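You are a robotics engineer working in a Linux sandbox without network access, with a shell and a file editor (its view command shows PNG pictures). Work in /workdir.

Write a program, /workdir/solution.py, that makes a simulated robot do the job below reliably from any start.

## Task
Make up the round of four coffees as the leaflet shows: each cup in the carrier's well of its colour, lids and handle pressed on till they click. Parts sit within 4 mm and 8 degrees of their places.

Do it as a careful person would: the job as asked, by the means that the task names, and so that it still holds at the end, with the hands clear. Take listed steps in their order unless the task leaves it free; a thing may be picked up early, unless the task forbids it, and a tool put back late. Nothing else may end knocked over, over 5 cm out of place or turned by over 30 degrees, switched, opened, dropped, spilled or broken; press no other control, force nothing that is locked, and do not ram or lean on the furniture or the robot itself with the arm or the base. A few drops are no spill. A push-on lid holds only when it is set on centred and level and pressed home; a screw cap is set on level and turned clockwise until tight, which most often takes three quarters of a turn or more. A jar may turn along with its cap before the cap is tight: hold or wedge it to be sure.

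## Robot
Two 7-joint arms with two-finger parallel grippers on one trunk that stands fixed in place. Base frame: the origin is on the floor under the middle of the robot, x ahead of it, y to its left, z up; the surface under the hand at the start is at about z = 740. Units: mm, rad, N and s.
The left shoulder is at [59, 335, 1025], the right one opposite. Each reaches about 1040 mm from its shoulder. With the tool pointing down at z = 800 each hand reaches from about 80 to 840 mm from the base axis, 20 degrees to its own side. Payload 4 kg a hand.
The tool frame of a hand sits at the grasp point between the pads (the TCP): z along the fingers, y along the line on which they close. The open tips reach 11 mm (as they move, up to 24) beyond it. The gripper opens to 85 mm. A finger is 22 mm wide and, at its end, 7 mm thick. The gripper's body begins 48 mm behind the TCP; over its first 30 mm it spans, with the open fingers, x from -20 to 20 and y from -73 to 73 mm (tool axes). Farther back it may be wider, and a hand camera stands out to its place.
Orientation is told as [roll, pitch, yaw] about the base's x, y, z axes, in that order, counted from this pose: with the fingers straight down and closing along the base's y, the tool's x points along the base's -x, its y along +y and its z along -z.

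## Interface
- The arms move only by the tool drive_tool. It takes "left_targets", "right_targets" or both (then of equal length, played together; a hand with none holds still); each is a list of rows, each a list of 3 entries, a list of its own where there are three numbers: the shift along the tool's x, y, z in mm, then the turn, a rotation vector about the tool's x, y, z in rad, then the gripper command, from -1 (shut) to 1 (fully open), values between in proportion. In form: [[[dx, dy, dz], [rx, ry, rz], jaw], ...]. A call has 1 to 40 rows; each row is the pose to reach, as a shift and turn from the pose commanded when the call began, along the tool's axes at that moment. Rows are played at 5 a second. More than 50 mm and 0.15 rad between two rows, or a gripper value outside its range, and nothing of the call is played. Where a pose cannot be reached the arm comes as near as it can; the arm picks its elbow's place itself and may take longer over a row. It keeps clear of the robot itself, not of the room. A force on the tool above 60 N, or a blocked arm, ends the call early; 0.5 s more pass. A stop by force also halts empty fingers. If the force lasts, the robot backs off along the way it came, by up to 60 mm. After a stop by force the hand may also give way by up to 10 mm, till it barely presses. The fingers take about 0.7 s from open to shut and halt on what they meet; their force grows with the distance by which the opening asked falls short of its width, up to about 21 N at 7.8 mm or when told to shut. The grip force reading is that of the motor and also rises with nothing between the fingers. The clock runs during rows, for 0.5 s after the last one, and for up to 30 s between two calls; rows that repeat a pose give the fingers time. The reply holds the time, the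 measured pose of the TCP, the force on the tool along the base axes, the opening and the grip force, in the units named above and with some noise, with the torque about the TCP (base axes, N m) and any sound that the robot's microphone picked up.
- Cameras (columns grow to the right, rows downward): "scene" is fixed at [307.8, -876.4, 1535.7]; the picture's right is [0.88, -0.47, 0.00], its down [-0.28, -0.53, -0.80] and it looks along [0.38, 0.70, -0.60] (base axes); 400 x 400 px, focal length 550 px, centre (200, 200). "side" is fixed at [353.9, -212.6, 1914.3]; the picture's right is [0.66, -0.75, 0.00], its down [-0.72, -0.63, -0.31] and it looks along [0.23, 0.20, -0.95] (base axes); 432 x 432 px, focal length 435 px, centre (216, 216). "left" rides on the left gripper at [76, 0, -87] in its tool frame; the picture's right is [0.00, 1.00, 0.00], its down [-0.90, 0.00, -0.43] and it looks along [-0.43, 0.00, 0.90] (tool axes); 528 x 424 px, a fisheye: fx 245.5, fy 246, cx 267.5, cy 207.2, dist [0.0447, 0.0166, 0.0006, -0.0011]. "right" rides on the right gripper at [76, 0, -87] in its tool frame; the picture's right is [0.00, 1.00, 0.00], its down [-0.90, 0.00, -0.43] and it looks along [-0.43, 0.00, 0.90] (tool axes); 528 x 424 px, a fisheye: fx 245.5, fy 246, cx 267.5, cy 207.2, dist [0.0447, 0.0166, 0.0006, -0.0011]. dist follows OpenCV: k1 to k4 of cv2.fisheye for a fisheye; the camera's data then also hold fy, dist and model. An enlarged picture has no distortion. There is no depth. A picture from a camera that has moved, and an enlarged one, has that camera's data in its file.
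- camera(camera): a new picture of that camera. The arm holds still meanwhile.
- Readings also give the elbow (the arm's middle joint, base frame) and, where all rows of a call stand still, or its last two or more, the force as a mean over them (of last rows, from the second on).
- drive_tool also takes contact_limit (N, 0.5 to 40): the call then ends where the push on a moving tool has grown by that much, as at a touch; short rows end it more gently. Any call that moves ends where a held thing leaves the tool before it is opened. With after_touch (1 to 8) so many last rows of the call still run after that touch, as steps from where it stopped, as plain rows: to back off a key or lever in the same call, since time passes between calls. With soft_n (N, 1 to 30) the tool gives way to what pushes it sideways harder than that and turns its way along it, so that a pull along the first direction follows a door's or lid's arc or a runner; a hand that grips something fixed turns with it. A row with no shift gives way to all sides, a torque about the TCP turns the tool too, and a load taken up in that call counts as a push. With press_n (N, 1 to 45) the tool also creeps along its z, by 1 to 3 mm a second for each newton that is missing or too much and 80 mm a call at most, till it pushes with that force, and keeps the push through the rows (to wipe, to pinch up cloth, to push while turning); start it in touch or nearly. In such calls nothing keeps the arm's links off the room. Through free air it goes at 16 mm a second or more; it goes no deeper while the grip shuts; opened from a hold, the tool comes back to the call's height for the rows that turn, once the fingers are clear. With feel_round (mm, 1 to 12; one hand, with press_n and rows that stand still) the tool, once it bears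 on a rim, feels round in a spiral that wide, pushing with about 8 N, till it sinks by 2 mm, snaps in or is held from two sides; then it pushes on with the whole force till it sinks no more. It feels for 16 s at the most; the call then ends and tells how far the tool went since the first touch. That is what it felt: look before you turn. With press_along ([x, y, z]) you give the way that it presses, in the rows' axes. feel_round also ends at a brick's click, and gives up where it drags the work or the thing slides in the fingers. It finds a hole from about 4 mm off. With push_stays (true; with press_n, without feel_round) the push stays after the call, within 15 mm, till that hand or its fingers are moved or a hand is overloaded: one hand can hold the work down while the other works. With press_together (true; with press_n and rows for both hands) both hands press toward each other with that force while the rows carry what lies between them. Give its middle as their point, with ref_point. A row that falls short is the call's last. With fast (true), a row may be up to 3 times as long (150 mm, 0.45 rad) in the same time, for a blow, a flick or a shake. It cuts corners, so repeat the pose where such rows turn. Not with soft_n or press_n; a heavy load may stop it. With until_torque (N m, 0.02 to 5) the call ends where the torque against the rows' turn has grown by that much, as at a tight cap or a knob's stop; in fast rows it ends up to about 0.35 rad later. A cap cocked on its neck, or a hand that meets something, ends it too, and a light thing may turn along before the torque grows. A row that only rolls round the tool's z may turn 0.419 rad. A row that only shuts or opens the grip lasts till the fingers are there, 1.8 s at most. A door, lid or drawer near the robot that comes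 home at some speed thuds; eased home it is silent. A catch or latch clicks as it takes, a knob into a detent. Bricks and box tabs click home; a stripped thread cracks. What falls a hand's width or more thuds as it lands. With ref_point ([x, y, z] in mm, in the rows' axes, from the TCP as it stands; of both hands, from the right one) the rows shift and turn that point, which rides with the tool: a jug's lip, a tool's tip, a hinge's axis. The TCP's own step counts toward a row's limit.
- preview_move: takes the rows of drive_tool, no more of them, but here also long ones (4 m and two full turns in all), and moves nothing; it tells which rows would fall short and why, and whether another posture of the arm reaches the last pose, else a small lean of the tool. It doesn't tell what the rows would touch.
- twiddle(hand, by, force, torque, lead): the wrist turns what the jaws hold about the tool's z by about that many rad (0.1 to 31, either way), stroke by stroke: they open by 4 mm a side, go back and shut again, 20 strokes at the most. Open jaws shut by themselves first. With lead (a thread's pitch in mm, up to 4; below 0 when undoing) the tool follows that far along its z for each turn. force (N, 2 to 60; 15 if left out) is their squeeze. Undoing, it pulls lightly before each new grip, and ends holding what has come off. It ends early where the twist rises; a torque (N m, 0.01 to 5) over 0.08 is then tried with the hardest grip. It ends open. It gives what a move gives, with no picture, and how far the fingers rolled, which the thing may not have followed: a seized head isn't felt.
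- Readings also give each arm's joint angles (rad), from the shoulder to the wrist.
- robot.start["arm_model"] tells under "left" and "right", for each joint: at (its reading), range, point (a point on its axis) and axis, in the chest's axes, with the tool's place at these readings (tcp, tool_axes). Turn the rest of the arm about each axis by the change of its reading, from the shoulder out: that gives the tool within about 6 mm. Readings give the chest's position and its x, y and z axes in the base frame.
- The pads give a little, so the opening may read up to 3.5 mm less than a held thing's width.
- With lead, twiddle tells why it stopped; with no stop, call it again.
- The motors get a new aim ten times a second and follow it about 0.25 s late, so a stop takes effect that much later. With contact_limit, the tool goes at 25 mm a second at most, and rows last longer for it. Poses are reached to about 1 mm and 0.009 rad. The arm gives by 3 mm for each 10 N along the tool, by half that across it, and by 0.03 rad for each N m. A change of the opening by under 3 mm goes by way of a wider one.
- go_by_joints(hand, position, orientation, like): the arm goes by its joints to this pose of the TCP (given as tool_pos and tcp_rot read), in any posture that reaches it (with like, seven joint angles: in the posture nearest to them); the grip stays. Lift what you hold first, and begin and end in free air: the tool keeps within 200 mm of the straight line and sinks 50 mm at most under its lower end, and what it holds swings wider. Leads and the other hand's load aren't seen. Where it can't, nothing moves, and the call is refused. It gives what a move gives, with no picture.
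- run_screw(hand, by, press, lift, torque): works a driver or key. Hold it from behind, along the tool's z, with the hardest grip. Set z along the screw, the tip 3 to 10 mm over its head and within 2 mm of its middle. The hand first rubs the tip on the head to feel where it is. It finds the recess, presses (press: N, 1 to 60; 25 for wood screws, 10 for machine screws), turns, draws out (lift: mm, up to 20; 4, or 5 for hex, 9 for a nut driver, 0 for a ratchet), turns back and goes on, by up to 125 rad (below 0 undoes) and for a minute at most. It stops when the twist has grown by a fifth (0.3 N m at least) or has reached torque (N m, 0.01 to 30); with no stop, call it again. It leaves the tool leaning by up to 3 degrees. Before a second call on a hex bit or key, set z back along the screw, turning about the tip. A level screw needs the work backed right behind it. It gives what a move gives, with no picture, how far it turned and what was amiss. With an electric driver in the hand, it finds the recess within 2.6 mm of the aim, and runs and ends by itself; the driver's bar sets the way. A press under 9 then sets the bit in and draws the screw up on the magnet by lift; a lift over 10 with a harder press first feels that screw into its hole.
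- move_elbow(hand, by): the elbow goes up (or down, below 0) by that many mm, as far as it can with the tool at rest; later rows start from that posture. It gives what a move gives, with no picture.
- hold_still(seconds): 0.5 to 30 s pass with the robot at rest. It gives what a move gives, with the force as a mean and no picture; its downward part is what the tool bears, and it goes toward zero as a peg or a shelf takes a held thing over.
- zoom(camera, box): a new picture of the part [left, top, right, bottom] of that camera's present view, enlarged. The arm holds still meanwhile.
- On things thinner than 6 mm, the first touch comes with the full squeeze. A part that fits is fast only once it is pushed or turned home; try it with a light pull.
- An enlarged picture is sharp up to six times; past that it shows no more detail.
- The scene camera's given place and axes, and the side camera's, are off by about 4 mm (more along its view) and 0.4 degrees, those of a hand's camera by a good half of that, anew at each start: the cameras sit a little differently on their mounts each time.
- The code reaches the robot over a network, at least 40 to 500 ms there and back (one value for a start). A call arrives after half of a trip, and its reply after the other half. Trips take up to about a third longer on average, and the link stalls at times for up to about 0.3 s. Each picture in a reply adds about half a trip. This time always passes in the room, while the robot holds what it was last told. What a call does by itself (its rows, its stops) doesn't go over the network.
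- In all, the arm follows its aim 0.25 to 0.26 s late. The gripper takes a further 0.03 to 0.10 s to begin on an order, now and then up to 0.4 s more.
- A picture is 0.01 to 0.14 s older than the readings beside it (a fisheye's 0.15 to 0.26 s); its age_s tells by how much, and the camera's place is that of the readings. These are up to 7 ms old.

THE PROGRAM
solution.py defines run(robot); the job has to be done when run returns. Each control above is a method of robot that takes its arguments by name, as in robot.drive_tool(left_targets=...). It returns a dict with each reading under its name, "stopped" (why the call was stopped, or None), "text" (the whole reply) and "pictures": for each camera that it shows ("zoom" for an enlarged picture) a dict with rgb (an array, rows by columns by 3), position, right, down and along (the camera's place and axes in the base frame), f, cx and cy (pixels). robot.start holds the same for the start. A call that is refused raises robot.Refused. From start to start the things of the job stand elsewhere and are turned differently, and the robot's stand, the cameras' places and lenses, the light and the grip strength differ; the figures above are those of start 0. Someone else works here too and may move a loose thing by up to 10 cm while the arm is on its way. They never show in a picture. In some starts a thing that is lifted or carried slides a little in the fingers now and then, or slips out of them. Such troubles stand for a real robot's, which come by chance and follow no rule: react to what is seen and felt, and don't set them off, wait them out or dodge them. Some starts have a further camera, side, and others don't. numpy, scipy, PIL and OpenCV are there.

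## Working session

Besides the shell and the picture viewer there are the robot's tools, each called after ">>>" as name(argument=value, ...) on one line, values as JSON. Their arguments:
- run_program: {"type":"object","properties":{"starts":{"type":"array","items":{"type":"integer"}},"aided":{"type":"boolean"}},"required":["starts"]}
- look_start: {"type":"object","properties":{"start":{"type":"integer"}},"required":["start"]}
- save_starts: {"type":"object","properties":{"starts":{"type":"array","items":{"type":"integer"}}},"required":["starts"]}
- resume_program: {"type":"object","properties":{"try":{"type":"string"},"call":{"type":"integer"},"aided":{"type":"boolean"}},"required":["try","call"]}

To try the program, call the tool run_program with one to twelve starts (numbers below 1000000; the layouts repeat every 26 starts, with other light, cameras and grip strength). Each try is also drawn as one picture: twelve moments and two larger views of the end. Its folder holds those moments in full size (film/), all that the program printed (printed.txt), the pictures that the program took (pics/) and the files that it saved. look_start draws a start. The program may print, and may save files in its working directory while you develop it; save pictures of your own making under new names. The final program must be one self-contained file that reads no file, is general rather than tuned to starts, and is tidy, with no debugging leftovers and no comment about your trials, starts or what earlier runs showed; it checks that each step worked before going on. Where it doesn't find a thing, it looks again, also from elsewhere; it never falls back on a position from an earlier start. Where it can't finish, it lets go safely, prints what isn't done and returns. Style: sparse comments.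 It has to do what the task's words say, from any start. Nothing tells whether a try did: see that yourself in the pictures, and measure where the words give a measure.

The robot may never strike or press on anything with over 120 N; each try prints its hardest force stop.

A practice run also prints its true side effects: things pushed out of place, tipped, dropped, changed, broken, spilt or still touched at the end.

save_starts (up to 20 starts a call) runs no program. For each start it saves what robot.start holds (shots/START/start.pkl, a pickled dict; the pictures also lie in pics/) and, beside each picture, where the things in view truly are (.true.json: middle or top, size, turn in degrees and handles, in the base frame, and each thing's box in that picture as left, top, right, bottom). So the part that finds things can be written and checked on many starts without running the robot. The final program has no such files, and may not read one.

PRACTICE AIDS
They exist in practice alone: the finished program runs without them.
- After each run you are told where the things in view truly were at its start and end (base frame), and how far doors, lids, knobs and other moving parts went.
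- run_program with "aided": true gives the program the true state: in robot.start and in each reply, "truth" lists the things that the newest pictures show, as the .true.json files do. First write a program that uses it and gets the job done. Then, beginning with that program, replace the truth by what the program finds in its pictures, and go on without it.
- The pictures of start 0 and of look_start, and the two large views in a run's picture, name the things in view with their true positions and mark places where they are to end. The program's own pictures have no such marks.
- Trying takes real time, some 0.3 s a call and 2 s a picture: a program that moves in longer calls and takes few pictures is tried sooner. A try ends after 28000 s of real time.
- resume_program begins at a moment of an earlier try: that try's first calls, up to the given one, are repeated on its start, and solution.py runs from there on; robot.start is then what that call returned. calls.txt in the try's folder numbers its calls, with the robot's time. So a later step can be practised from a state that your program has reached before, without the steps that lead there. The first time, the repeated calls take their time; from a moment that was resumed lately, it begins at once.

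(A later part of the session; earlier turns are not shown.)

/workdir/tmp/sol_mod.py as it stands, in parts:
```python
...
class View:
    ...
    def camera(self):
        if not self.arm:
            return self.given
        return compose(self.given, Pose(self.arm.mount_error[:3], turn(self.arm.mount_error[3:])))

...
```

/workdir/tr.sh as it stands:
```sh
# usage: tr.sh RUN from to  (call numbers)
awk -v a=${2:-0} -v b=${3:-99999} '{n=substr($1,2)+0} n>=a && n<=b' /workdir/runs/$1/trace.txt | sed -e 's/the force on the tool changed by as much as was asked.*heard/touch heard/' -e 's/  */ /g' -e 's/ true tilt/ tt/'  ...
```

View /workdir/tmp/a.png

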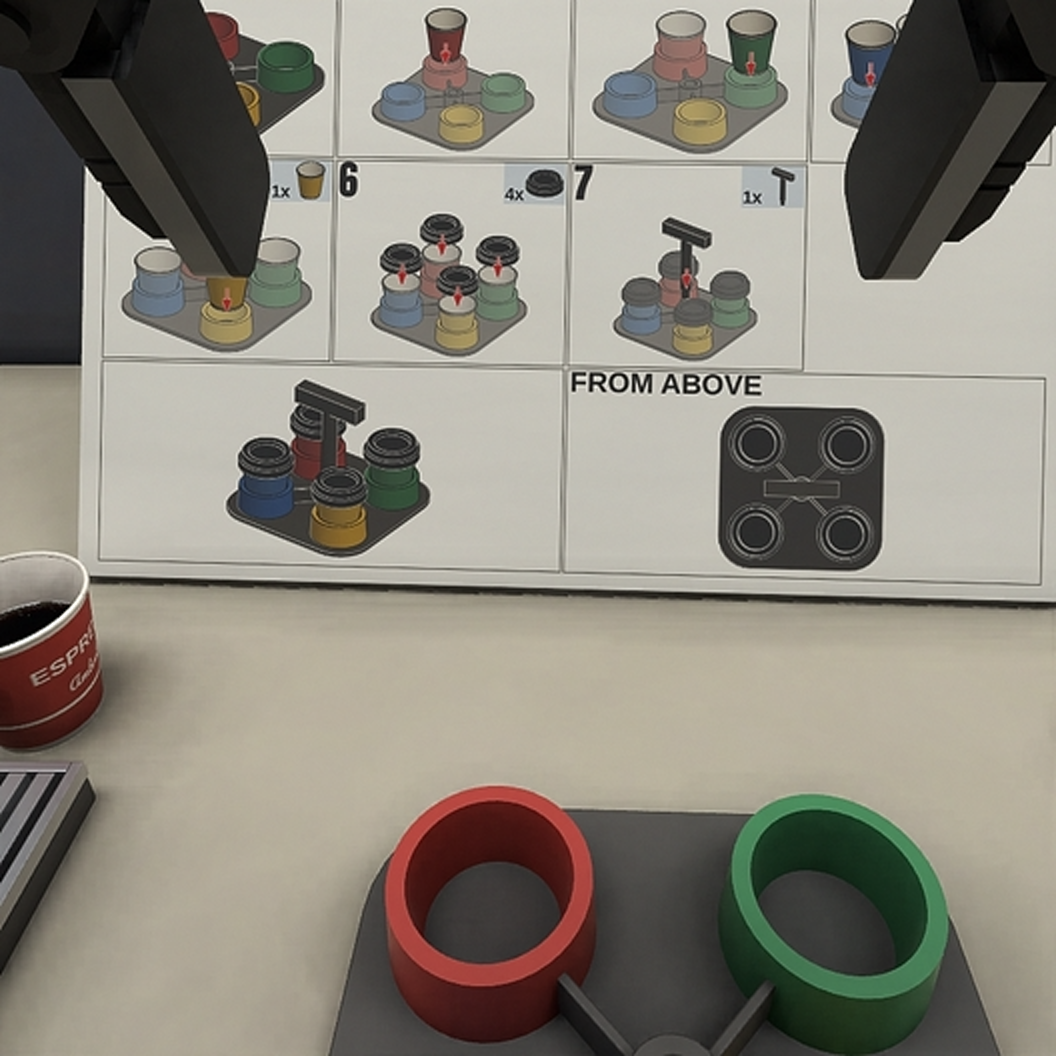

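>>> run_program(starts=[26,27,28,29,30,31,32,33,34,35,36,37], aided=true)

```text
start 26: the program ran to its end; ended at 480 s after 370 calls; force stops 0; side effects: none; picture: runs/019_start26/film.png
truly, at the start (base frame, mm): cup carrier middle [672.0, 1.0, 755.0], turned -91.0 degrees; red espresso cup middle [800.0, 215.0, 767.0], turned -83.0 degrees; green espresso cup middle [601.0, 141.0, 767.0], turned -72.0 degrees; blue espresso cup middle [501.0, 34.0, 767.0], turned 42.0 degrees; yellow espresso cup middle [635.0, 320.0, 785.0], turned 62.0 degrees; espresso lid middle [772.0, -179.0, 748.0], turned -179.0 degrees; espresso lid middle [638.0, -220.0, 748.0], turned -32.0 degrees; espresso lid middle [748.0, -403.0, 748.0], turned -131.0 degrees; espresso lid middle [915.0, -268.0, 748.0], turned 106.0 degrees; carrier handle middle [488.0, -196.0, 748.0], turned 17.0 degrees
truly, at the end (base frame, mm): cup carrier middle [672.0, 1.0, 755.0], turned -92.0 degrees; red espresso cup middle [719.0, 47.0, 774.0], turned -94.0 degrees; green espresso cup middle [716.0, -47.0, 774.0], turned -106.0 degrees; blue espresso cup middle [626.0, 48.0, 774.0], turned 54.0 degrees; yellow espresso cup middle [625.0, -45.0, 774.0], turned 29.0 degrees; espresso lid middle [626.0, 48.0, 803.0], turned -156.0 degrees; espresso lid middle [716.0, -47.0, 803.0], turned -22.0 degrees; espresso lid middle [625.0, -45.0, 803.0], turned -93.0 degrees; espresso lid middle [719.0, 47.0, 803.0], turned 151.0 degrees; carrier handle middle [672.0, 1.0, 811.0], turned 89.0 degrees; ring burr middle [575.0, -825.0, 751.0], turned -90.0 degrees
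The round is made up.

start 27: the program ran to its end; ended at 537 s after 381 calls; force stops 0; side effects: none; picture: runs/019_start27/film.png
truly, at the start (base frame, mm): cup carrier middle [647.0, -42.0, 755.0], turned -70.0 degrees; red espresso cup middle [583.0, 150.0, 785.0], turned 171.0 degrees; green espresso cup middle [474.0, 59.0, 767.0], turned -165.0 degrees; blue espresso cup middle [481.0, 229.0, 767.0], turned -135.0 degrees; yellow espresso cup middle [600.0, 272.0, 785.0], turned -166.0 degrees; espresso lid middle [488.0, -341.0, 748.0], turned -77.0 degrees; espresso lid middle [735.0, -299.0, 748.0], turned -17.0 degrees; espresso lid middle [613.0, -252.0, 748.0], turned -139.0 degrees; espresso lid middle [869.0, -303.0, 748.0], turned 164.0 degrees; carrier handle middle [440.0, -135.0, 748.0], turned 38.0 degrees
truly, at the end (base frame, mm): cup carrier middle [646.0, -40.0, 755.0], turned -70.0 degrees; red espresso cup middle [672.0, 18.0, 774.0], turned 160.0 degrees; green espresso cup middle [704.0, -68.0, 774.0], turned 172.0 degrees; blue espresso cup middle [586.0, -14.0, 774.0], turned -157.0 degrees; yellow espresso cup middle [619.0, -100.0, 774.0], turned 162.0 degrees; espresso lid middle [704.0, -68.0, 803.0], turned -55.0 degrees; espresso lid middle [619.0, -100.0, 803.0], turned 5.0 degrees; espresso lid middle [586.0, -14.0, 803.0], turned -117.0 degrees; espresso lid middle [672.0, 18.0, 803.0], turned -163.0 degrees; carrier handle middle [646.0, -40.0, 811.0], turned 111.0 degrees
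The round is made up.

start 28: the program ran to its end; ended at 493 s after 365 calls; force stops 0; side effects: none; picture: runs/019_start28/film.png
truly, at the start (base frame, mm): cup carrier middle [598.0, 7.0, 755.0], turned -90.0 degrees; red espresso cup middle [479.0, 148.0, 767.0], turned -17.0 degrees; green espresso cup middle [744.0, 101.0, 767.0], turned 105.0 degrees; blue espresso cup middle [437.0, 16.0, 767.0], turned -154.0 degrees; yellow espresso cup middle [506.0, 399.0, 767.0], turned 178.0 degrees; espresso lid middle [788.0, -326.0, 748.0], turned 104.0 degrees; espresso lid middle [530.0, -361.0, 748.0], turned -1.0 degrees; espresso lid middle [741.0, -131.0, 748.0], turned 175.0 degrees; espresso lid middle [613.0, -188.0, 748.0], turned 141.0 degrees; carrier handle middle [445.0, -182.0, 748.0], turned -22.0 degrees
truly, at the end (base frame, mm): cup carrier middle [598.0, 7.0, 755.0], turned -89.0 degrees; red espresso cup middle [644.0, 55.0, 774.0], turned -27.0 degrees; green espresso cup middle [646.0, -38.0, 774.0], turned 97.0 degrees; blue espresso cup middle [551.0, 54.0, 774.0], turned -143.0 degrees; yellow espresso cup middle [552.0, -40.0, 774.0], turned 134.0 degrees; espresso lid middle [644.0, 55.0, 803.0], turned 139.0 degrees; espresso lid middle [552.0, -40.0, 803.0], turned 32.0 degrees; espresso lid middle [646.0, -38.0, 803.0], turned -170.0 degrees; espresso lid middle [551.0, 54.0, 803.0], turned 159.0 degrees; carrier handle middle [598.0, 7.0, 811.0], turned 90.0 degrees; ring burr middle [525.0, -825.0, 751.0], turned -90.0 degrees
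The round is made up.

start 29: the program ran to its end; ended at 651 s after 376 calls; force stops 0; side effects: none; picture: runs/019_start29/film.png
truly, at the start (base frame, mm): cup carrier middle [689.0, -89.0, 755.0], turned -96.0 degrees; red espresso cup middle [467.0, 206.0, 767.0], turned 43.0 degrees; green espresso cup middle [540.0, -83.0, 767.0], turned -67.0 degrees; blue espresso cup middle [487.0, 57.0, 767.0], turned -39.0 degrees; yellow espresso cup middle [740.0, 234.0, 767.0], turned -24.0 degrees; espresso lid middle [551.0, 14.0, 748.0], turned -6.0 degrees; espresso lid middle [702.0, -289.0, 748.0], turned -42.0 degrees; espresso lid middle [458.0, -132.0, 748.0], turned -114.0 degrees; espresso lid middle [675.0, -396.0, 748.0], turned -49.0 degrees; carrier handle middle [441.0, -281.0, 748.0], turned -12.0 degrees; leaflet middle [907.0, -10.0, 873.0], turned -86.0 degrees
truly, at the end (base frame, mm): cup carrier middle [689.0, -89.0, 755.0], turned -96.0 degrees; red espresso cup middle [739.0, -49.0, 774.0], turned 10.0 degrees; green espresso cup middle [729.0, -140.0, 774.0], turned -80.0 degrees; blue espresso cup middle [648.0, -37.0, 774.0], turned -50.0 degrees; yellow espresso cup middle [638.0, -130.0, 774.0], turned -67.0 degrees; espresso lid middle [729.0, -140.0, 803.0], turned -30.0 degrees; espresso lid middle [638.0, -130.0, 803.0], turned -31.0 degrees; espresso lid middle [739.0, -49.0, 803.0], turned -58.0 degrees; espresso lid middle [648.0, -37.0, 803.0], turned -16.0 degrees; carrier handle middle [689.0, -89.0, 811.0], turned 84.0 degrees
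The round is made up.

start 30: the program ran to its end; ended at 540 s after 412 calls; force stops 0; side effects: something was spilt; picture: runs/019_start30/film.png
truly, at the start (base frame, mm): cup carrier middle [631.0, -36.0, 755.0], turned -103.0 degrees; red espresso cup middle [453.0, 150.0, 767.0], turned 79.0 degrees; green espresso cup middle [765.0, 215.0, 767.0], turned 138.0 degrees; blue espresso cup middle [488.0, 280.0, 767.0], turned -31.0 degrees; yellow espresso cup middle [479.0, 66.0, 767.0], turned -97.0 degrees; espresso lid middle [414.0, -71.0, 748.0], turned 114.0 degrees; espresso lid middle [656.0, -202.0, 748.0], turned 109.0 degrees; espresso lid middle [720.0, -407.0, 748.0], turned 38.0 degrees; espresso lid middle [504.0, -463.0, 748.0], turned -141.0 degrees; carrier handle middle [489.0, -304.0, 748.0], turned -15.0 degrees
truly, at the end (base frame, mm): cup carrier middle [631.0, -36.0, 755.0], turned -103.0 degrees; red espresso cup middle [686.0, -2.0, 774.0], turned 57.0 degrees; green espresso cup middle [666.0, -89.0, 774.0], turned 117.0 degrees; blue espresso cup middle [597.0, 19.0, 774.0], turned -58.0 degrees; yellow espresso cup middle [577.0, -71.0, 774.0], turned -93.0 degrees; espresso lid middle [686.0, -2.0, 803.0], turned 137.0 degrees; espresso lid middle [666.0, -89.0, 803.0], turned 123.0 degrees; espresso lid middle [577.0, -71.0, 803.0], turned 74.0 degrees; espresso lid middle [597.0, 19.0, 803.0], turned -100.0 degrees; carrier handle middle [631.0, -36.0, 811.0], turned 77.0 degrees
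Trying again: the left hand was stopped on its way.
The round is made up.

start 31: the program ran to its end; ended at 816 s after 531 calls; force stops 0; side effects: spilled 35 ml or g; something was spilt; picture: runs/019_start31/film.png
truly, at the start (base frame, mm): cup carrier middle [534.0, -96.0, 755.0], turned -14.0 degrees; red espresso cup middle [559.0, 178.0, 785.0], turned -157.0 degrees; green espresso cup middle [508.0, 312.0, 767.0], turned -155.0 degrees; blue espresso cup middle [656.0, 166.0, 785.0], turned 90.0 degrees; yellow espresso cup middle [666.0, 248.0, 785.0], turned -153.0 degrees; espresso lid middle [700.0, -189.0, 748.0], turned -19.0 degrees; espresso lid middle [626.0, -408.0, 748.0], turned 17.0 degrees; espresso lid middle [704.0, -29.0, 748.0], turned -162.0 degrees; espresso lid middle [634.0, -283.0, 748.0], turned 162.0 degrees; carrier handle middle [478.0, -315.0, 748.0], turned -22.0 degrees
truly, at the end (base frame, mm): cup carrier middle [534.0, -96.0, 755.0], turned -14.0 degrees; red espresso cup middle [500.0, -40.0, 774.0], turned -168.0 degrees; green espresso cup middle [590.0, -62.0, 774.0], turned 171.0 degrees; blue espresso cup middle [478.0, -130.0, 774.0], turned 55.0 degrees; yellow espresso cup middle [678.0, 338.0, 762.0], turned 74.0 degrees; espresso lid middle [700.0, -189.0, 748.0], turned -19.0 degrees; espresso lid middle [626.0, -408.0, 748.0], turned 17.0 degrees; espresso lid middle [704.0, -29.0, 748.0], turned -162.0 degrees; espresso lid middle [634.0, -283.0, 748.0], turned 162.0 degrees; carrier handle middle [478.0, -315.0, 748.0], turned -22.0 degrees
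Trying again: the left hand was stopped on its way.
Trying again: the yellow cup was not found.
Trying again: the yellow cup was not found.
Trying again: the yellow cup was not found.
Trying again: the yellow cup was not found.
Trying again: the yellow cup was not found.
Trying again: the yellow cup was not found.
Trying again: the yellow cup was not found.
Giving up: the yellow cup was not found.
Not done: the yellow cup is not in its well; the red cup has no lid pressed on; the green cup has no lid pressed on; the blue cup has no lid pressed on; the yellow cup has no lid pressed on; the handle is not pressed home.

start 32: the program ran to its end; ended at 526 s after 391 calls; force stops 0; side effects: none; picture: runs/019_start32/film.png
truly, at the start (base frame, mm): cup carrier middle [665.0, 10.0, 755.0], turned -90.0 degrees; red espresso cup middle [804.0, 66.0, 767.0], turned -132.0 degrees; green espresso cup middle [492.0, 121.0, 767.0], turned -56.0 degrees; blue espresso cup middle [545.0, 294.0, 767.0], turned 95.0 degrees; yellow espresso cup middle [646.0, 322.0, 785.0], turned 33.0 degrees; espresso lid middle [499.0, -36.0, 748.0], turned -73.0 degrees; espresso lid middle [509.0, -329.0, 748.0], turned 32.0 degrees; espresso lid middle [673.0, -207.0, 748.0], turned -9.0 degrees; espresso lid middle [934.0, -261.0, 748.0], turned -168.0 degrees; carrier handle middle [551.0, -184.0, 748.0], turned 13.0 degrees
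truly, at the end (base frame, mm): cup carrier middle [665.0, 10.0, 755.0], turned -90.0 degrees; red espresso cup middle [710.0, 55.0, 774.0], turned -134.0 degrees; green espresso cup middle [712.0, -37.0, 774.0], turned -91.0 degrees; blue espresso cup middle [618.0, 54.0, 774.0], turned 72.0 degrees; yellow espresso cup middle [619.0, -37.0, 774.0], turned -2.0 degrees; espresso lid middle [712.0, -37.0, 803.0], turned -72.0 degrees; espresso lid middle [619.0, -37.0, 803.0], turned 53.0 degrees; espresso lid middle [618.0, 54.0, 803.0], turned 13.0 degrees; espresso lid middle [710.0, 55.0, 803.0], turned -124.0 degrees; carrier handle middle [665.0, 10.0, 811.0], turned 90.0 degrees; ring burr middle [575.0, -825.0, 751.0], turned -90.0 degrees
The round is made up.

start 33: the program ran to its end; ended at 543 s after 383 calls; force stops 0; side effects: none; picture: runs/019_start33/film.png
truly, at the start (base frame, mm): cup carrier middle [623.0, -9.0, 755.0], turned -91.0 degrees; red espresso cup middle [616.0, 148.0, 785.0], turned -20.0 degrees; green espresso cup middle [616.0, 247.0, 785.0], turned 2.0 degrees; blue espresso cup middle [693.0, -181.0, 767.0], turned 176.0 degrees; yellow espresso cup middle [516.0, 220.0, 767.0], turned -148.0 degrees; espresso lid middle [599.0, -416.0, 748.0], turned 25.0 degrees; espresso lid middle [886.0, -335.0, 748.0], turned -171.0 degrees; espresso lid middle [645.0, -261.0, 748.0], turned 50.0 degrees; espresso lid middle [704.0, -356.0, 748.0], turned -55.0 degrees; carrier handle middle [508.0, -190.0, 748.0], turned -36.0 degrees
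truly, at the end (base frame, mm): cup carrier middle [623.0, -9.0, 755.0], turned -90.0 degrees; red espresso cup middle [669.0, 38.0, 774.0], turned -30.0 degrees; green espresso cup middle [668.0, -55.0, 774.0], turned -21.0 degrees; blue espresso cup middle [576.0, 37.0, 774.0], turned -162.0 degrees; yellow espresso cup middle [575.0, -54.0, 774.0], turned -172.0 degrees; espresso lid middle [668.0, -55.0, 803.0], turned 59.0 degrees; espresso lid middle [669.0, 38.0, 803.0], turned -159.0 degrees; espresso lid middle [576.0, 37.0, 803.0], turned 84.0 degrees; espresso lid middle [575.0, -54.0, 803.0], turned -22.0 degrees; carrier handle middle [623.0, -9.0, 811.0], turned 90.0 degrees
The round is made up.

start 34: the program ran to its end; ended at 507 s after 396 calls; force stops 0; side effects: none; picture: runs/019_start34/film.png
truly, at the start (base frame, mm): cup carrier middle [634.0, -56.0, 755.0], turned -89.0 degrees; red espresso cup middle [480.0, -99.0, 767.0], turned 88.0 degrees; green espresso cup middle [478.0, 50.0, 767.0], turned -4.0 degrees; blue espresso cup middle [685.0, 105.0, 767.0], turned 133.0 degrees; yellow espresso cup middle [548.0, 208.0, 785.0], turned -52.0 degrees; espresso lid middle [748.0, 98.0, 748.0], turned -167.0 degrees; espresso lid middle [803.0, -338.0, 748.0], turned -154.0 degrees; espresso lid middle [686.0, -201.0, 748.0], turned -133.0 degrees; espresso lid middle [603.0, -347.0, 748.0], turned 165.0 degrees; carrier handle middle [528.0, -226.0, 748.0], turned -8.0 degrees
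truly, at the end (base frame, mm): cup carrier middle [634.0, -56.0, 755.0], turned -89.0 degrees; red espresso cup middle [678.0, -9.0, 774.0], turned 88.0 degrees; green espresso cup middle [682.0, -102.0, 774.0], turned -28.0 degrees; blue espresso cup middle [587.0, -10.0, 774.0], turned 122.0 degrees; yellow espresso cup middle [590.0, -104.0, 774.0], turned -76.0 degrees; espresso lid middle [587.0, -10.0, 803.0], turned -178.0 degrees; espresso lid middle [590.0, -104.0, 803.0], turned -133.0 degrees; espresso lid middle [682.0, -102.0, 803.0], turned -123.0 degrees; espresso lid middle [678.0, -9.0, 803.0], turned -166.0 degrees; carrier handle middle [634.0, -56.0, 811.0], turned 92.0 degrees
The round is made up.

start 35: the program ran to its end; ended at 595 s after 405 calls; force stops 0; side effects: none; picture: runs/019_start35/film.png
truly, at the start (base frame, mm): cup carrier middle [597.0, -109.0, 755.0], turned -91.0 degrees; red espresso cup middle [480.0, 28.0, 767.0], turned 118.0 degrees; green espresso cup middle [555.0, 239.0, 785.0], turned -13.0 degrees; blue espresso cup middle [671.0, 60.0, 767.0], turned -37.0 degrees; yellow espresso cup middle [700.0, 311.0, 767.0], turned -144.0 degrees; espresso lid middle [661.0, -453.0, 748.0], turned 65.0 degrees; espresso lid middle [461.0, -457.0, 748.0], turned -24.0 degrees; espresso lid middle [744.0, -96.0, 748.0], turned 10.0 degrees; espresso lid middle [722.0, -297.0, 748.0], turned -55.0 degrees; carrier handle middle [600.0, -316.0, 748.0], turned -4.0 degrees
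truly, at the end (base frame, mm): cup carrier middle [597.0, -108.0, 755.0], turned -91.0 degrees; red espresso cup middle [644.0, -63.0, 774.0], turned 118.0 degrees; green espresso cup middle [641.0, -155.0, 774.0], turned -81.0 degrees; blue espresso cup middle [553.0, -62.0, 774.0], turned -49.0 degrees; yellow espresso cup middle [549.0, -154.0, 774.0], turned 176.0 degrees; espresso lid middle [644.0, -63.0, 803.0], turned 98.0 degrees; espresso lid middle [549.0, -154.0, 803.0], turned 10.0 degrees; espresso lid middle [553.0, -62.0, 803.0], turned 21.0 degrees; espresso lid middle [641.0, -155.0, 803.0], turned -45.0 degrees; carrier handle middle [597.0, -108.0, 811.0], turned 89.0 degrees
The round is made up.

start 36: the program ran to its end; ended at 548 s after 381 calls; force stops 0; side effects: none; picture: runs/019_start36/film.png
truly, at the start (base frame, mm): cup carrier middle [526.0, 41.0, 755.0], turned 98.0 degrees; red espresso cup middle [575.0, 185.0, 767.0], turned 88.0 degrees; green espresso cup middle [536.0, 404.0, 785.0], turned 178.0 degrees; blue espresso cup middle [450.0, 201.0, 767.0], turned 37.0 degrees; yellow espresso cup middle [628.0, 293.0, 785.0], turned 52.0 degrees; espresso lid middle [812.0, -294.0, 748.0], turned 3.0 degrees; espresso lid middle [671.0, -307.0, 748.0], turned -38.0 degrees; espresso lid middle [713.0, -14.0, 748.0], turned 71.0 degrees; espresso lid middle [671.0, -191.0, 748.0], turned 73.0 degrees; carrier handle middle [497.0, -155.0, 748.0], turned -5.0 degrees
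truly, at the end (base frame, mm): cup carrier middle [526.0, 41.0, 755.0], turned 98.0 degrees; red espresso cup middle [486.0, -12.0, 774.0], turned 78.0 degrees; green espresso cup middle [472.0, 80.0, 774.0], turned 132.0 degrees; blue espresso cup middle [577.0, 3.0, 774.0], turned 26.0 degrees; yellow espresso cup middle [563.0, 93.0, 774.0], turned 27.0 degrees; espresso lid middle [577.0, 3.0, 803.0], turned 24.0 degrees; espresso lid middle [486.0, -12.0, 803.0], turned -3.0 degrees; espresso lid middle [563.0, 93.0, 803.0], turned 80.0 degrees; espresso lid middle [472.0, 80.0, 803.0], turned 107.0 degrees; carrier handle middle [526.0, 41.0, 811.0], turned 98.0 degrees; ring burr middle [525.0, -775.0, 751.0], turned -90.0 degrees
The round is made up.

start 37: the program ran to its end; ended at 514 s after 391 calls; force stops 0; side effects: none; picture: runs/019_start37/film.png
truly, at the start (base frame, mm): cup carrier middle [605.0, 7.0, 755.0], turned -153.0 degrees; red espresso cup middle [640.0, 200.0, 785.0], turned 104.0 degrees; green espresso cup middle [713.0, 339.0, 785.0], turned -50.0 degrees; blue espresso cup middle [566.0, 403.0, 767.0], turned 131.0 degrees; yellow espresso cup middle [530.0, 259.0, 767.0], turned -127.0 degrees; espresso lid middle [688.0, -159.0, 748.0], turned -173.0 degrees; espresso lid middle [760.0, -242.0, 748.0], turned 98.0 degrees; espresso lid middle [620.0, -377.0, 748.0], turned 30.0 degrees; espresso lid middle [856.0, -371.0, 748.0], turned 125.0 degrees; carrier handle middle [491.0, -197.0, 748.0], turned 24.0 degrees
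truly, at the end (base frame, mm): cup carrier middle [605.0, 8.0, 755.0], turned -153.0 degrees; red espresso cup middle [666.0, -11.0, 774.0], turned 93.0 degrees; green espresso cup middle [584.0, -55.0, 774.0], turned -84.0 degrees; blue espresso cup middle [625.0, 71.0, 774.0], turned 101.0 degrees; yellow espresso cup middle [542.0, 27.0, 774.0], turned -149.0 degrees; espresso lid middle [625.0, 71.0, 803.0], turned -156.0 degrees; espresso lid middle [542.0, 27.0, 803.0], turned 133.0 degrees; espresso lid middle [584.0, -55.0, 803.0], turned 67.0 degrees; espresso lid middle [666.0, -11.0, 803.0], turned 159.0 degrees; carrier handle middle [605.0, 8.0, 811.0], turned 27.0 degrees
The round is made up.
```

```bash
cd /workdir && for s in 30 31; do echo "--- $s"; W=190 sh tr.sh 019_start$s | grep -m1 -B14 -A14 SETBACK; done
```

```text
--- 30
[149 199s] stayed True
[150 201s] jaw 66.0 -> 65.7 grip 0.1 (596.8 18.1 802.1) F (0.3 0.1 -0.1)
[153 204s] pic 29 left
[153 204s] measure True sup 0.70/429 carrier (630.8 -35.9 755.5) tilt 0.0 yaw -102.9 ERR (-0.2 0.1 0.5) tt 0 yaw -103.0
[153 204s] measure True sup 0.82/111 blue cup (596.4 18.0 773.5) tilt 0.0 ERR (-0.6 0.0 -0.5) tt 0 yaw -55.0
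[153 204s] == serve yellow cup cpu 19
[155 208s] at left (479 67 849) yaw (56) tilt (0) j (0.2 0.7 -0.5 1.6 0.4 0.9 1.3)
[157 209s] pic 30 left
[157 209s] measure True sup 0.41/131 yellow cup (479.1 66.2 767.0) tilt 0.0 ERR (0.1 0.2 0.0) tt 0 yaw -97.0
[157 209s] measure True sup 0.86/472 carrier (630.1 -35.9 755.5) tilt 0.0 yaw -102.8 ERR (-0.9 0.1 0.5) tt 0 yaw -103.0
[161 215s] pic 31 left
[161 215s] measure True sup 0.19/130 yellow cup (478.9 66.0 767.0) tilt 0.0 ERR (-0.1 0.0 0.0) tt 0 yaw -97.0
[166 220s] jaw 0 -> 49.5 grip 22.6 (479.0 66.1 796.5) F (0.2 0.6 0.6)
[167 223s]  row 7 (left hand): the held thing left the tool; the commanded pose is now the measured one  (477.7 65.7 888.3) F (-0.8 -0.2 -0.7) open 0.1
[167 223s] SETBACK the left hand was stopped on its way
[169 225s] jaw 20.1 -> 19.9 grip 0.1 (477.7 65.7 888.1) F (0.3 -0.9 -0.3)
[169 225s] == serve yellow cup cpu 20
[171 229s] at left (431 95 1027) yaw (147) tilt (14) j (0.3 0.2 -0.3 1.8 0.1 0.9 -0.1)
[173 230s] pic 32 left
[173 230s] find yellow cup False 
[175 232s] at left (389 46 1027) yaw (139) tilt (14) j (0.4 0.2 -0.4 1.8 0.1 0.9 -0.1)
[177 233s] pic 33 left
[177 233s] find yellow cup False 
[179 235s] at left (516 232 1027) yaw (167) tilt (14) j (0.1 0.2 -0.1 1.7 0.0 1.0 -0.0)
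[181 237s] pic 34 left
[181 237s] measure True sup 0.45/135 yellow cup (482.5 61.3 767.0) tilt 0.0 ERR (-0.5 0.3 0.0) tt 0 yaw -95.0
[181 237s] find yellow cup True (482.5 61.3 794.0)
[183 240s] at left (483 61 849) yaw (-135) tilt (0) j (0.6 0.7 0.1 1.6 -0.1 0.9 -1.3)
[185 242s] pic 35 left
--- 31
[150 230s] stayed True
[151 232s] jaw 66.0 -> 66.1 grip 0.1 (477.8 -130.5 802.4) F (-0.2 -0.2 0.1)
[154 235s] pic 29 left
[154 235s] measure True sup 0.85/473 carrier (534.2 -95.5 755.5) tilt 0.0 yaw -14.0 ERR (0.2 0.5 0.5) tt 0 yaw -14.0
[154 235s] measure True sup 0.68/113 blue cup (478.3 -129.9 773.5) tilt 0.0 ERR (0.3 0.1 -0.5) tt 0 yaw 55.0
[154 235s] == serve yellow cup cpu 22
[156 240s] at left (665 248 851) yaw (-158) tilt (9) j (0.3 0.8 0.2 1.3 -0.1 0.9 -0.5)
[158 241s] pic 30 left
[158 241s] measure True sup 0.68/123 yellow cup (665.5 248.4 784.0) tilt 0.0 ERR (-0.5 0.4 -1.0) tt 0 yaw -153.0
[158 241s] measure True sup 0.77/86 lid (704.0 -29.9 748.0) tilt 0.0 ERR (-0.0 -0.9 -0.0) tt 0 yaw -162.0
[162 246s] pic 31 left
[162 246s] measure True sup 0.54/131 yellow cup (665.4 248.6 784.0) tilt 0.0 ERR (-0.6 0.6 -1.0) tt 0 yaw -153.0
[168 254s] jaw 0 -> 49.7 grip 22.9 (665.0 248.1 813.0) F (0.6 0.5 0.1)
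[169 256s]  row 6 (left hand): the held thing left the tool; the commanded pose is now the measured one  (665.8 247.5 888.3) F (-0.6 0.1 0.4) open 0.0
[169 256s] SETBACK the left hand was stopped on its way
[171 259s] jaw 20.0 -> 19.9 grip 0.1 (665.8 247.5 888.2) F (0.9 -0.4 0.2)
[171 259s] == serve yellow cup cpu 23
[173 261s] at left (611 255 1027) yaw (172) tilt (14) j (0.2 0.4 0.1 1.4 -0.1 1.1 0.0)
[175 262s] pic 32 left
[175 262s] measure False sup 0.07/136 yellow cup (810.0 125.0 784.0) tilt 0.0 ERR (132.0 -213.0 22.0)!! tt 82 yaw 74.0
[175 262s] measure False sup 0.11/139 yellow cup (815.0 115.0 767.0) tilt 0.0 ERR (137.0 -223.0 5.0)!! tt 82 yaw 74.0
[175 262s] measure False sup 0.22/133 yellow cup (685.0 85.0 784.0) tilt 0.0 ERR (7.0 -253.0 22.0)!! tt 82 yaw 74.0
[175 262s] measure False sup 0.00/135 yellow cup (760.0 100.0 784.0) tilt 0.0 ERR (82.0 -238.0 22.0)!! tt 82 yaw 74.0
[175 262s] measure False sup 0.04/135 yellow cup (795.0 110.0 767.0) tilt 0.0 ERR (117.0 -228.0 5.0)!! tt 82 yaw 74.0
[175 262s] find yellow cup False 
[177 266s] at left (516 232 1027) yaw (167) tilt (14) j (0.3 0.2 0.1 1.7 -0.0 1.0 0.0)
[179 268s] pic 33 left
[179 268s] measure False sup 0.04/136 yellow cup (675.0 355.0 784.0) tilt 0.0 ERR (-3.0 17.0 22.0)!! tt 82 yaw 74.0
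[179 268s] measure False sup 0.07/136 yellow cup (695.0 340.0 784.0) tilt 0.0 ERR (17.0 2.0 22.0)!! tt 82 yaw 74.0
```

```bash
cd /workdir && for d in runs/01[5-9]_*; do echo -n "$(basename $d): "; awk '/== serve/{s=1} /== cover/{s=0} s&&/jaw 0 ->/{printf "%s/%s@%s ", $6,$8,$2}' $d/trace.txt | tr -d ']'; grep -c 'left the tool' $d/trace.txt; done; sed -n '160,170p' runs/019_start30/calls.txt | cut -c1-260; ls runs/019_start30/film runs/019_start31/film | tr '\n' ' '
```

```text
015_start0: 49.6/21.0@113s 50.1/20.9@165s 49.3/21.1@206s 49.8/20.4@248s 0
015_start12: 49.1/22.6@84s 49.7/22.5@128s 49.6/23.1@203s 50.0/22.9@246s 0
015_start2: 50.2/43.0@88s 49.5/43.7@142s 50.5/43.8@196s 50.3/44.2@250s 0
015_start5: 50.3/23.9@88s 50.3/24.3@138s 50.2/24.0@186s 49.6/23.5@237s 0
016_start1: 50.4/36.5@79s 50.4/36.7@122s 50.5/36.6@172s 49.8/36.7@216s 0
016_start3: 50.2/25.0@80s 50.0/24.6@131s 49.8/24.7@179s 50.4/25.0@230s 0
016_start4: 49.0/28.1@79s 50.5/28.2@164s 50.1/27.6@212s 50.3/27.2@258s 0
016_start6: 50.1/29.5@92s 50.3/29.8@209s 49.2/29.7@250s 49.4/30.4@295s 49.2/30.2@338s 1
016_start7: 50.1/25.1@76s 50.5/24.7@166s 50.2/24.3@220s 49.3/24.8@292s 0
016_start8: 50.3/39.7@74s 50.1/39.6@122s 50.4/39.9@206s 50.5/40.2@251s 0
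017_start10: 50.4/28.2@101s 49.1/27.0@162s 50.2/28.3@222s 49.9/28.0@276s 0
017_start11: 50.8/30.4@100s 50.5/30.3@149s 50.3/31.2@198s 50.4/30.5@243s 1
017_start13: 50.4/29.5@85s 49.5/29.3@127s 49.9/29.8@173s 50.4/29.6@224s 0
017_start14: 50.2/31.8@83s 50.1/31.0@126s 49.8/31.7@169s 50.6/31.8@214s 0
017_start9: 50.5/25.5@134s 50.5/26.0@189s 49.1/25.6@244s 50.6/25.7@298s 0
018_start15: 50.1/34.5@97s 49.6/35.0@140s 50.5/34.2@189s 50.5/34.5@239s 0
018_start16: 50.4/22.0@89s 49.1/22.2@143s 49.7/23.0@188s 49.4/22.9@234s 0
018_start17: 50.3/34.5@105s 50.3/35.0@154s 49.1/35.2@250s 49.6/34.8@298s 0
018_start18: 49.8/39.8@91s 50.3/39.4@131s 50.3/39.5@170s 50.0/39.7@220s 0
018_start19: 50.4/24.6@98s 49.8/24.8@141s 50.0/24.9@182s 49.8/25.0@230s 0
018_start9: 50.4/25.7@136s 50.8/25.9@188s 50.1/25.6@240s 50.3/25.7@290s 0
019_start26: 49.6/25.4@85s 49.5/25.6@126s 50.1/25.6@168s 50.0/25.9@208s 0
019_start27: 49.4/44.5@89s 50.3/44.9@134s 50.2/44.9@180s 49.5/44.4@230s 0
019_start28: 50.0/22.1@85s 49.4/21.9@132s 49.6/21.8@174s 49.1/21.9@214s 0
019_start29: 50.1/36.3@103s 50.5/35.5@163s 50.7/35.7@219s 50.5/36.0@277s 0
019_start30: 49.9/22.3@83s 49.3/22.5@131s 49.7/22.5@175s 49.5/22.6@220s 50.6/23.2@251s 1
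019_start31: 50.4/22.9@98s 50.6/22.8@148s 50.0/22.9@202s 49.7/22.9@254s 1
019_start32: 50.5/35.5@94s 49.7/35.4@140s 49.6/35.5@186s 49.8/35.5@234s 0
019_start33: 50.1/40.1@108s 49.8/39.9@153s 49.3/39.5@202s 49.7/39.5@250s 0
019_start34: 49.6/29.7@84s 50.0/29.4@126s 50.1/29.3@174s 50.3/29.8@216s 0
019_start35: 50.5/26.0@122s 50.5/26.0@175s 50.0/25.8@229s 50.1/25.7@278s 0
019_start36: 50.6/22.7@94s 50.0/22.6@142s 50.3/23.5@192s 50.5/23.2@238s 0
019_start37: 50.0/25.9@107s 49.5/25.8@152s 50.1/24.8@197s 50.3/26.1@242s 0
160 215.0 s hold_still
161 215.1 s camera
162 216.4 s drive_tool
163 217.2 s drive_tool
164 218.0 s drive_tool
165 218.8 s drive_tool
166 220.3 s drive_tool
167 222.7 s drive_tool
168 223.8 s hold_still
169 225.2 s drive_tool
170 225.3 s preview_move
runs/019_start30/film: 00_0s.png 01_26s.png 02_56s.png 03_79s.png 04_102s.png 05_131s.png 06_173s.png 07_215s.png 08_270s.png 09_333s.png 10_441s.png 11_540s.png  runs/019_start31/film: 00_0s.png 01_41s.png 02_65s.png 03_101s.png 04_147s.png 05_209s.png 06_261s.png 07_365s.png 08_505s.png 09_658s.png 10_733s.png 11_816s.png 
```

```bash
cd /workdir && cat > solution.py <<'E'
import numpy as np
def run(robot):
    def show(tag, r):
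        t = robot.camera(camera='left')['truth']
        c = [o for o in t if 'yellow' in o['name']]
        print(tag, r['clock'], r['left_tool_pos'], 'open', r['left_opening'], r['left_grip_force'], 'F', r['left_ft_force'], r['stopped'], r.get('heard'), [(o['centre'], o['tilt']) for o in c])
    show('start', robot.hold_still(seconds=0.5))
    for i in range(14):
        r = robot.drive_tool(left_targets=[[[0, 0, -7], [0, 0, 0], -1]])
        show(i, r)
        if r['left_opening'] < 30: break
E
```

```text
(no output)
```

>>> resume_program(try="019_start30", call=166, aided=true)

```text
start 30: the program ran to its end; ended at 227 s after 12 calls; force stops 0; side effects: none; picture: runs/020_start30/film.png
truly, at the start (base frame, mm): cup carrier middle [631.0, -36.0, 755.0], turned -103.0 degrees; red espresso cup middle [453.0, 150.0, 767.0], turned 79.0 degrees; green espresso cup middle [765.0, 215.0, 767.0], turned 138.0 degrees; blue espresso cup middle [488.0, 280.0, 767.0], turned -31.0 degrees; yellow espresso cup middle [479.0, 66.0, 767.0], turned -97.0 degrees; espresso lid middle [414.0, -71.0, 748.0], turned 114.0 degrees; espresso lid middle [656.0, -202.0, 748.0], turned 109.0 degrees; espresso lid middle [720.0, -407.0, 748.0], turned 38.0 degrees; espresso lid middle [504.0, -463.0, 748.0], turned -141.0 degrees; carrier handle middle [489.0, -304.0, 748.0], turned -15.0 degrees
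truly, at the end (base frame, mm): cup carrier middle [631.0, -36.0, 755.0], turned -103.0 degrees; red espresso cup middle [686.0, -1.0, 774.0], turned 57.0 degrees; green espresso cup middle [665.0, -90.0, 774.0], turned 116.0 degrees; blue espresso cup middle [597.0, 20.0, 774.0], turned -55.0 degrees; yellow espresso cup middle [491.0, 62.0, 767.0], turned -97.0 degrees; espresso lid middle [414.0, -71.0, 748.0], turned 114.0 degrees; espresso lid middle [656.0, -202.0, 748.0], turned 109.0 degrees; espresso lid middle [720.0, -407.0, 748.0], turned 38.0 degrees; espresso lid middle [504.0, -463.0, 748.0], turned -141.0 degrees; carrier handle middle [489.0, -304.0, 748.0], turned -15.0 degrees; leaflet middle [873.0, -65.0, 873.0], turned -82.0 degrees
start 222.2 [479.0, 66.5, 797.8] open 49.9 22.2 F [0.4, -0.5, -0.4] None None [([479.0, 66.0, 767.0], 0)]
0 223.1 [479.2, 67.6, 803.7] open 49.9 22.2 F [-0.2, 0.0, -0.4] None None [([479.0, 67.0, 774.0], 0)]
1 224.0 [479.4, 66.2, 810.8] open 49.9 22.7 F [0.2, 0.6, 0.6] None None [([479.0, 66.0, 780.0], 0)]
2 224.9 [480.7, 67.3, 817.8] open 49.9 22.5 F [-0.7, 0.2, -0.1] None None [([480.0, 67.0, 787.0], 0)]
3 225.9 [481.6, 66.8, 827.2] open 42.4 1.5 F [-1.3, 0.2, 0.0] None None [([491.0, 62.0, 767.0], 0)]
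4 227.0 [480.9, 66.0, 828.9] open 0.1 15.5 F [0.0, 0.0, -0.7] stopped in row 1 (left hand): the held thing left the tool; the commanded pose is now the measured one None [([491.0, 62.0, 767.0], 0)]
```

```bash
cd /workdir && cat > tmp/exp_t.py <<'E'
import numpy as np
DZ, JAW, STEP = PARAMS
def run(robot):
    j = 2 * JAW / 85 - 1; o = 2 * 76 / 85 - 1
    def show(tag, r):
        t = robot.camera(camera='left')['truth']
        c = [o for o in t if 'yellow' in o['name']]
        print(tag, r['clock'], r['left_tool_pos'], 'open', r['left_opening'], r['left_grip_force'], 'F', r['left_ft_force'], r['stopped'], r.get('heard'), [(o['centre'], o['tilt']) for o in c])
    if DZ: robot.drive_tool(left_targets=[[[0, 0, DZ], [0, 0, 0], o]] * 2)
    show('grip', robot.drive_tool(left_targets=[[[0, 0, 0], [0, 0, 0], j]] * 4))
    n = int(np.ceil(60 / STEP))
    show('lift', robot.drive_tool(left_targets=[[[0, 0, -STEP * (i + 1)], [0, 0, 0], j] for i in range(n)]))
    show('end', robot.hold_still(seconds=3))
E
sed 's/= PARAMS/= 8, 41, 4/' tmp/exp_t.py > solution.py
```

```text
(no output)
```

>>> resume_program(try="019_start30", call=165, aided=true)

```text
start 30: the program ran to its end; ended at 229 s after 7 calls; force stops 0; side effects: none; picture: runs/021_start30/film.png
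truly, at the start (base frame, mm): cup carrier middle [631.0, -36.0, 755.0], turned -103.0 degrees; red espresso cup middle [453.0, 150.0, 767.0], turned 79.0 degrees; green espresso cup middle [765.0, 215.0, 767.0], turned 138.0 degrees; blue espresso cup middle [488.0, 280.0, 767.0], turned -31.0 degrees; yellow espresso cup middle [479.0, 66.0, 767.0], turned -97.0 degrees; espresso lid middle [414.0, -71.0, 748.0], turned 114.0 degrees; espresso lid middle [656.0, -202.0, 748.0], turned 109.0 degrees; espresso lid middle [720.0, -407.0, 748.0], turned 38.0 degrees; espresso lid middle [504.0, -463.0, 748.0], turned -141.0 degrees; carrier handle middle [489.0, -304.0, 748.0], turned -15.0 degrees
truly, at the end (base frame, mm): cup carrier middle [631.0, -36.0, 755.0], turned -103.0 degrees; red espresso cup middle [686.0, -1.0, 774.0], turned 57.0 degrees; green espresso cup middle [665.0, -90.0, 774.0], turned 116.0 degrees; blue espresso cup middle [597.0, 20.0, 774.0], turned -55.0 degrees; yellow espresso cup middle [483.0, 64.0, 767.0], turned -98.0 degrees; espresso lid middle [414.0, -71.0, 748.0], turned 114.0 degrees; espresso lid middle [656.0, -202.0, 748.0], turned 109.0 degrees; espresso lid middle [720.0, -407.0, 748.0], turned 38.0 degrees; espresso lid middle [504.0, -463.0, 748.0], turned -141.0 degrees; carrier handle middle [489.0, -304.0, 748.0], turned -15.0 degrees; leaflet middle [873.0, -65.0, 873.0], turned -82.0 degrees
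grip 222.3 [479.4, 66.9, 789.8] open 49.1 22.4 F [0.8, 0.0, 0.1] None None [([479.0, 66.0, 767.0], 1)]
lift 225.4 [479.0, 66.6, 832.2] open 41.2 0.0 F [-0.5, 0.4, 0.2] stopped in row 12 (left hand): the held thing left the tool; the commanded pose is now the measured one None [([483.0, 64.0, 767.0], 0)]
end 229.1 [478.9, 66.6, 832.1] open 41.2 0.0 F [0.2, 0.4, -0.4] None None [([483.0, 64.0, 767.0], 0)]
```

```bash
cd /workdir && sed 's/= PARAMS/= 0, 41, 4/' tmp/exp_t.py > solution.py
```

```text
(no output)
```

>>> resume_program(try="019_start31", call=167, aided=true)

```text
start 31: the program ran to its end; ended at 257 s after 6 calls; force stops 0; side effects: round cup yellow is still touched; picture: runs/022_start31/film.png
truly, at the start (base frame, mm): cup carrier middle [534.0, -96.0, 755.0], turned -14.0 degrees; red espresso cup middle [559.0, 178.0, 785.0], turned -157.0 degrees; green espresso cup middle [508.0, 312.0, 767.0], turned -155.0 degrees; blue espresso cup middle [656.0, 166.0, 785.0], turned 90.0 degrees; yellow espresso cup middle [666.0, 248.0, 785.0], turned -153.0 degrees; espresso lid middle [700.0, -189.0, 748.0], turned -19.0 degrees; espresso lid middle [626.0, -408.0, 748.0], turned 17.0 degrees; espresso lid middle [704.0, -29.0, 748.0], turned -162.0 degrees; espresso lid middle [634.0, -283.0, 748.0], turned 162.0 degrees; carrier handle middle [478.0, -315.0, 748.0], turned -22.0 degrees
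truly, at the end (base frame, mm): cup carrier middle [534.0, -96.0, 755.0], turned -14.0 degrees; red espresso cup middle [501.0, -40.0, 774.0], turned -168.0 degrees; green espresso cup middle [591.0, -62.0, 774.0], turned 171.0 degrees; blue espresso cup middle [478.0, -130.0, 774.0], turned 55.0 degrees; yellow espresso cup middle [659.0, 243.0, 829.0], turned -157.0 degrees; espresso lid middle [700.0, -189.0, 748.0], turned -19.0 degrees; espresso lid middle [626.0, -408.0, 748.0], turned 17.0 degrees; espresso lid middle [704.0, -29.0, 748.0], turned -162.0 degrees; espresso lid middle [634.0, -283.0, 748.0], turned 162.0 degrees; carrier handle middle [478.0, -315.0, 748.0], turned -22.0 degrees; leaflet middle [920.0, -97.0, 873.0], turned -89.0 degrees
grip 248.5 [664.9, 247.9, 812.5] open 50.0 22.6 F [0.0, -0.2, 0.5] None None [([666.0, 249.0, 785.0], 0)]
lift 252.7 [656.8, 242.8, 872.2] open 49.6 22.8 F [0.4, -0.6, 1.1] None None [([659.0, 243.0, 829.0], 1)]
end 256.7 [656.9, 242.8, 872.2] open 49.6 22.9 F [-0.1, 0.5, -0.4] None None [([659.0, 243.0, 829.0], 1)]
```

```bash
cd /workdir && sed 's/= PARAMS/= 8, 0, 20/' tmp/exp_t.py > solution.py
```

```text
(no output)
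```

>>> resume_program(try="019_start31", call=167, aided=true)

```text
start 31: the program ran to its end; ended at 256 s after 7 calls; force stops 0; side effects: round cup yellow is still touched; picture: runs/023_start31/film.png
truly, at the start (base frame, mm): cup carrier middle [534.0, -96.0, 755.0], turned -14.0 degrees; red espresso cup middle [559.0, 178.0, 785.0], turned -157.0 degrees; green espresso cup middle [508.0, 312.0, 767.0], turned -155.0 degrees; blue espresso cup middle [656.0, 166.0, 785.0], turned 90.0 degrees; yellow espresso cup middle [666.0, 248.0, 785.0], turned -153.0 degrees; espresso lid middle [700.0, -189.0, 748.0], turned -19.0 degrees; espresso lid middle [626.0, -408.0, 748.0], turned 17.0 degrees; espresso lid middle [704.0, -29.0, 748.0], turned -162.0 degrees; espresso lid middle [634.0, -283.0, 748.0], turned 162.0 degrees; carrier handle middle [478.0, -315.0, 748.0], turned -22.0 degrees
truly, at the end (base frame, mm): cup carrier middle [534.0, -96.0, 755.0], turned -14.0 degrees; red espresso cup middle [501.0, -40.0, 774.0], turned -168.0 degrees; green espresso cup middle [591.0, -62.0, 774.0], turned 171.0 degrees; blue espresso cup middle [478.0, -130.0, 774.0], turned 55.0 degrees; yellow espresso cup middle [659.0, 243.0, 846.0], turned -156.0 degrees; espresso lid middle [700.0, -189.0, 748.0], turned -19.0 degrees; espresso lid middle [626.0, -408.0, 748.0], turned 17.0 degrees; espresso lid middle [704.0, -29.0, 748.0], turned -162.0 degrees; espresso lid middle [634.0, -283.0, 748.0], turned 162.0 degrees; carrier handle middle [478.0, -315.0, 748.0], turned -22.0 degrees; leaflet middle [920.0, -97.0, 873.0], turned -89.0 degrees
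grip 249.6 [665.9, 247.9, 805.3] open 49.6 23.1 F [0.0, -0.9, -0.4] None None [([666.0, 248.0, 785.0], 0)]
lift 251.3 [658.8, 244.3, 865.1] open 49.2 21.3 F [0.6, 1.0, -0.6] None None [([659.0, 243.0, 846.0], 4)]
end 255.3 [658.6, 244.3, 864.2] open 49.2 22.0 F [0.1, -0.1, -0.5] None None [([659.0, 243.0, 846.0], 4)]
```

```bash
cd /workdir && sed 's/= PARAMS/= 8, 41, 4/' tmp/exp_t.py > solution.py
```

```text
(no output)
```

>>> resume_program(try="019_start31", call=167, aided=true)

```text
start 31: the program ran to its end; ended at 258 s after 7 calls; force stops 0; side effects: round cup yellow is still touched; picture: runs/024_start31/film.png
truly, at the start (base frame, mm): cup carrier middle [534.0, -96.0, 755.0], turned -14.0 degrees; red espresso cup middle [559.0, 178.0, 785.0], turned -157.0 degrees; green espresso cup middle [508.0, 312.0, 767.0], turned -155.0 degrees; blue espresso cup middle [656.0, 166.0, 785.0], turned 90.0 degrees; yellow espresso cup middle [666.0, 248.0, 785.0], turned -153.0 degrees; espresso lid middle [700.0, -189.0, 748.0], turned -19.0 degrees; espresso lid middle [626.0, -408.0, 748.0], turned 17.0 degrees; espresso lid middle [704.0, -29.0, 748.0], turned -162.0 degrees; espresso lid middle [634.0, -283.0, 748.0], turned 162.0 degrees; carrier handle middle [478.0, -315.0, 748.0], turned -22.0 degrees
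truly, at the end (base frame, mm): cup carrier middle [534.0, -96.0, 755.0], turned -14.0 degrees; red espresso cup middle [501.0, -40.0, 774.0], turned -168.0 degrees; green espresso cup middle [591.0, -62.0, 774.0], turned 171.0 degrees; blue espresso cup middle [478.0, -130.0, 774.0], turned 55.0 degrees; yellow espresso cup middle [658.0, 244.0, 844.0], turned -154.0 degrees; espresso lid middle [700.0, -189.0, 748.0], turned -19.0 degrees; espresso lid middle [626.0, -408.0, 748.0], turned 17.0 degrees; espresso lid middle [704.0, -29.0, 748.0], turned -162.0 degrees; espresso lid middle [634.0, -283.0, 748.0], turned 162.0 degrees; carrier handle middle [478.0, -315.0, 748.0], turned -22.0 degrees; leaflet middle [920.0, -97.0, 873.0], turned -89.0 degrees
grip 249.7 [665.9, 247.9, 805.3] open 49.6 22.7 F [0.0, -0.9, -0.4] None None [([666.0, 248.0, 785.0], 0)]
lift 253.7 [658.2, 243.6, 864.1] open 49.6 22.4 F [0.3, 1.1, -0.7] None None [([658.0, 244.0, 844.0], 0)]
end 257.7 [658.0, 243.9, 863.4] open 49.6 22.1 F [-0.8, 0.1, -0.5] None None [([658.0, 244.0, 844.0], 0)]
```

```bash
cd /workdir && sed 's/= PARAMS/= 15, 41, 4/' tmp/exp_t.py > solution.py
```

```text
(no output)
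```

>>> resume_program(try="019_start30", call=165, aided=true)

```text
start 30: the program ran to its end; ended at 230 s after 7 calls; force stops 0; side effects: round cup yellow is still touched; picture: runs/025_start30/film.png
truly, at the start (base frame, mm): cup carrier middle [631.0, -36.0, 755.0], turned -103.0 degrees; red espresso cup middle [453.0, 150.0, 767.0], turned 79.0 degrees; green espresso cup middle [765.0, 215.0, 767.0], turned 138.0 degrees; blue espresso cup middle [488.0, 280.0, 767.0], turned -31.0 degrees; yellow espresso cup middle [479.0, 66.0, 767.0], turned -97.0 degrees; espresso lid middle [414.0, -71.0, 748.0], turned 114.0 degrees; espresso lid middle [656.0, -202.0, 748.0], turned 109.0 degrees; espresso lid middle [720.0, -407.0, 748.0], turned 38.0 degrees; espresso lid middle [504.0, -463.0, 748.0], turned -141.0 degrees; carrier handle middle [489.0, -304.0, 748.0], turned -15.0 degrees
truly, at the end (base frame, mm): cup carrier middle [631.0, -36.0, 755.0], turned -103.0 degrees; red espresso cup middle [686.0, -1.0, 774.0], turned 57.0 degrees; green espresso cup middle [665.0, -90.0, 774.0], turned 116.0 degrees; blue espresso cup middle [597.0, 20.0, 774.0], turned -55.0 degrees; yellow espresso cup middle [477.0, 66.0, 826.0], turned -97.0 degrees; espresso lid middle [414.0, -71.0, 748.0], turned 114.0 degrees; espresso lid middle [656.0, -202.0, 748.0], turned 109.0 degrees; espresso lid middle [720.0, -407.0, 748.0], turned 38.0 degrees; espresso lid middle [504.0, -463.0, 748.0], turned -141.0 degrees; carrier handle middle [489.0, -304.0, 748.0], turned -15.0 degrees; leaflet middle [873.0, -65.0, 873.0], turned -82.0 degrees
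grip 222.3 [479.1, 66.7, 782.6] open 49.1 22.4 F [0.7, -0.2, -0.1] None None [([479.0, 66.0, 767.0], 0)]
lift 226.0 [477.8, 66.2, 841.8] open 49.1 22.1 F [-0.2, 0.6, -0.3] None None [([477.0, 66.0, 826.0], 0)]
end 229.8 [477.8, 66.2, 841.5] open 49.1 22.4 F [0.7, 0.0, -0.7] None None [([477.0, 66.0, 826.0], 0)]
```

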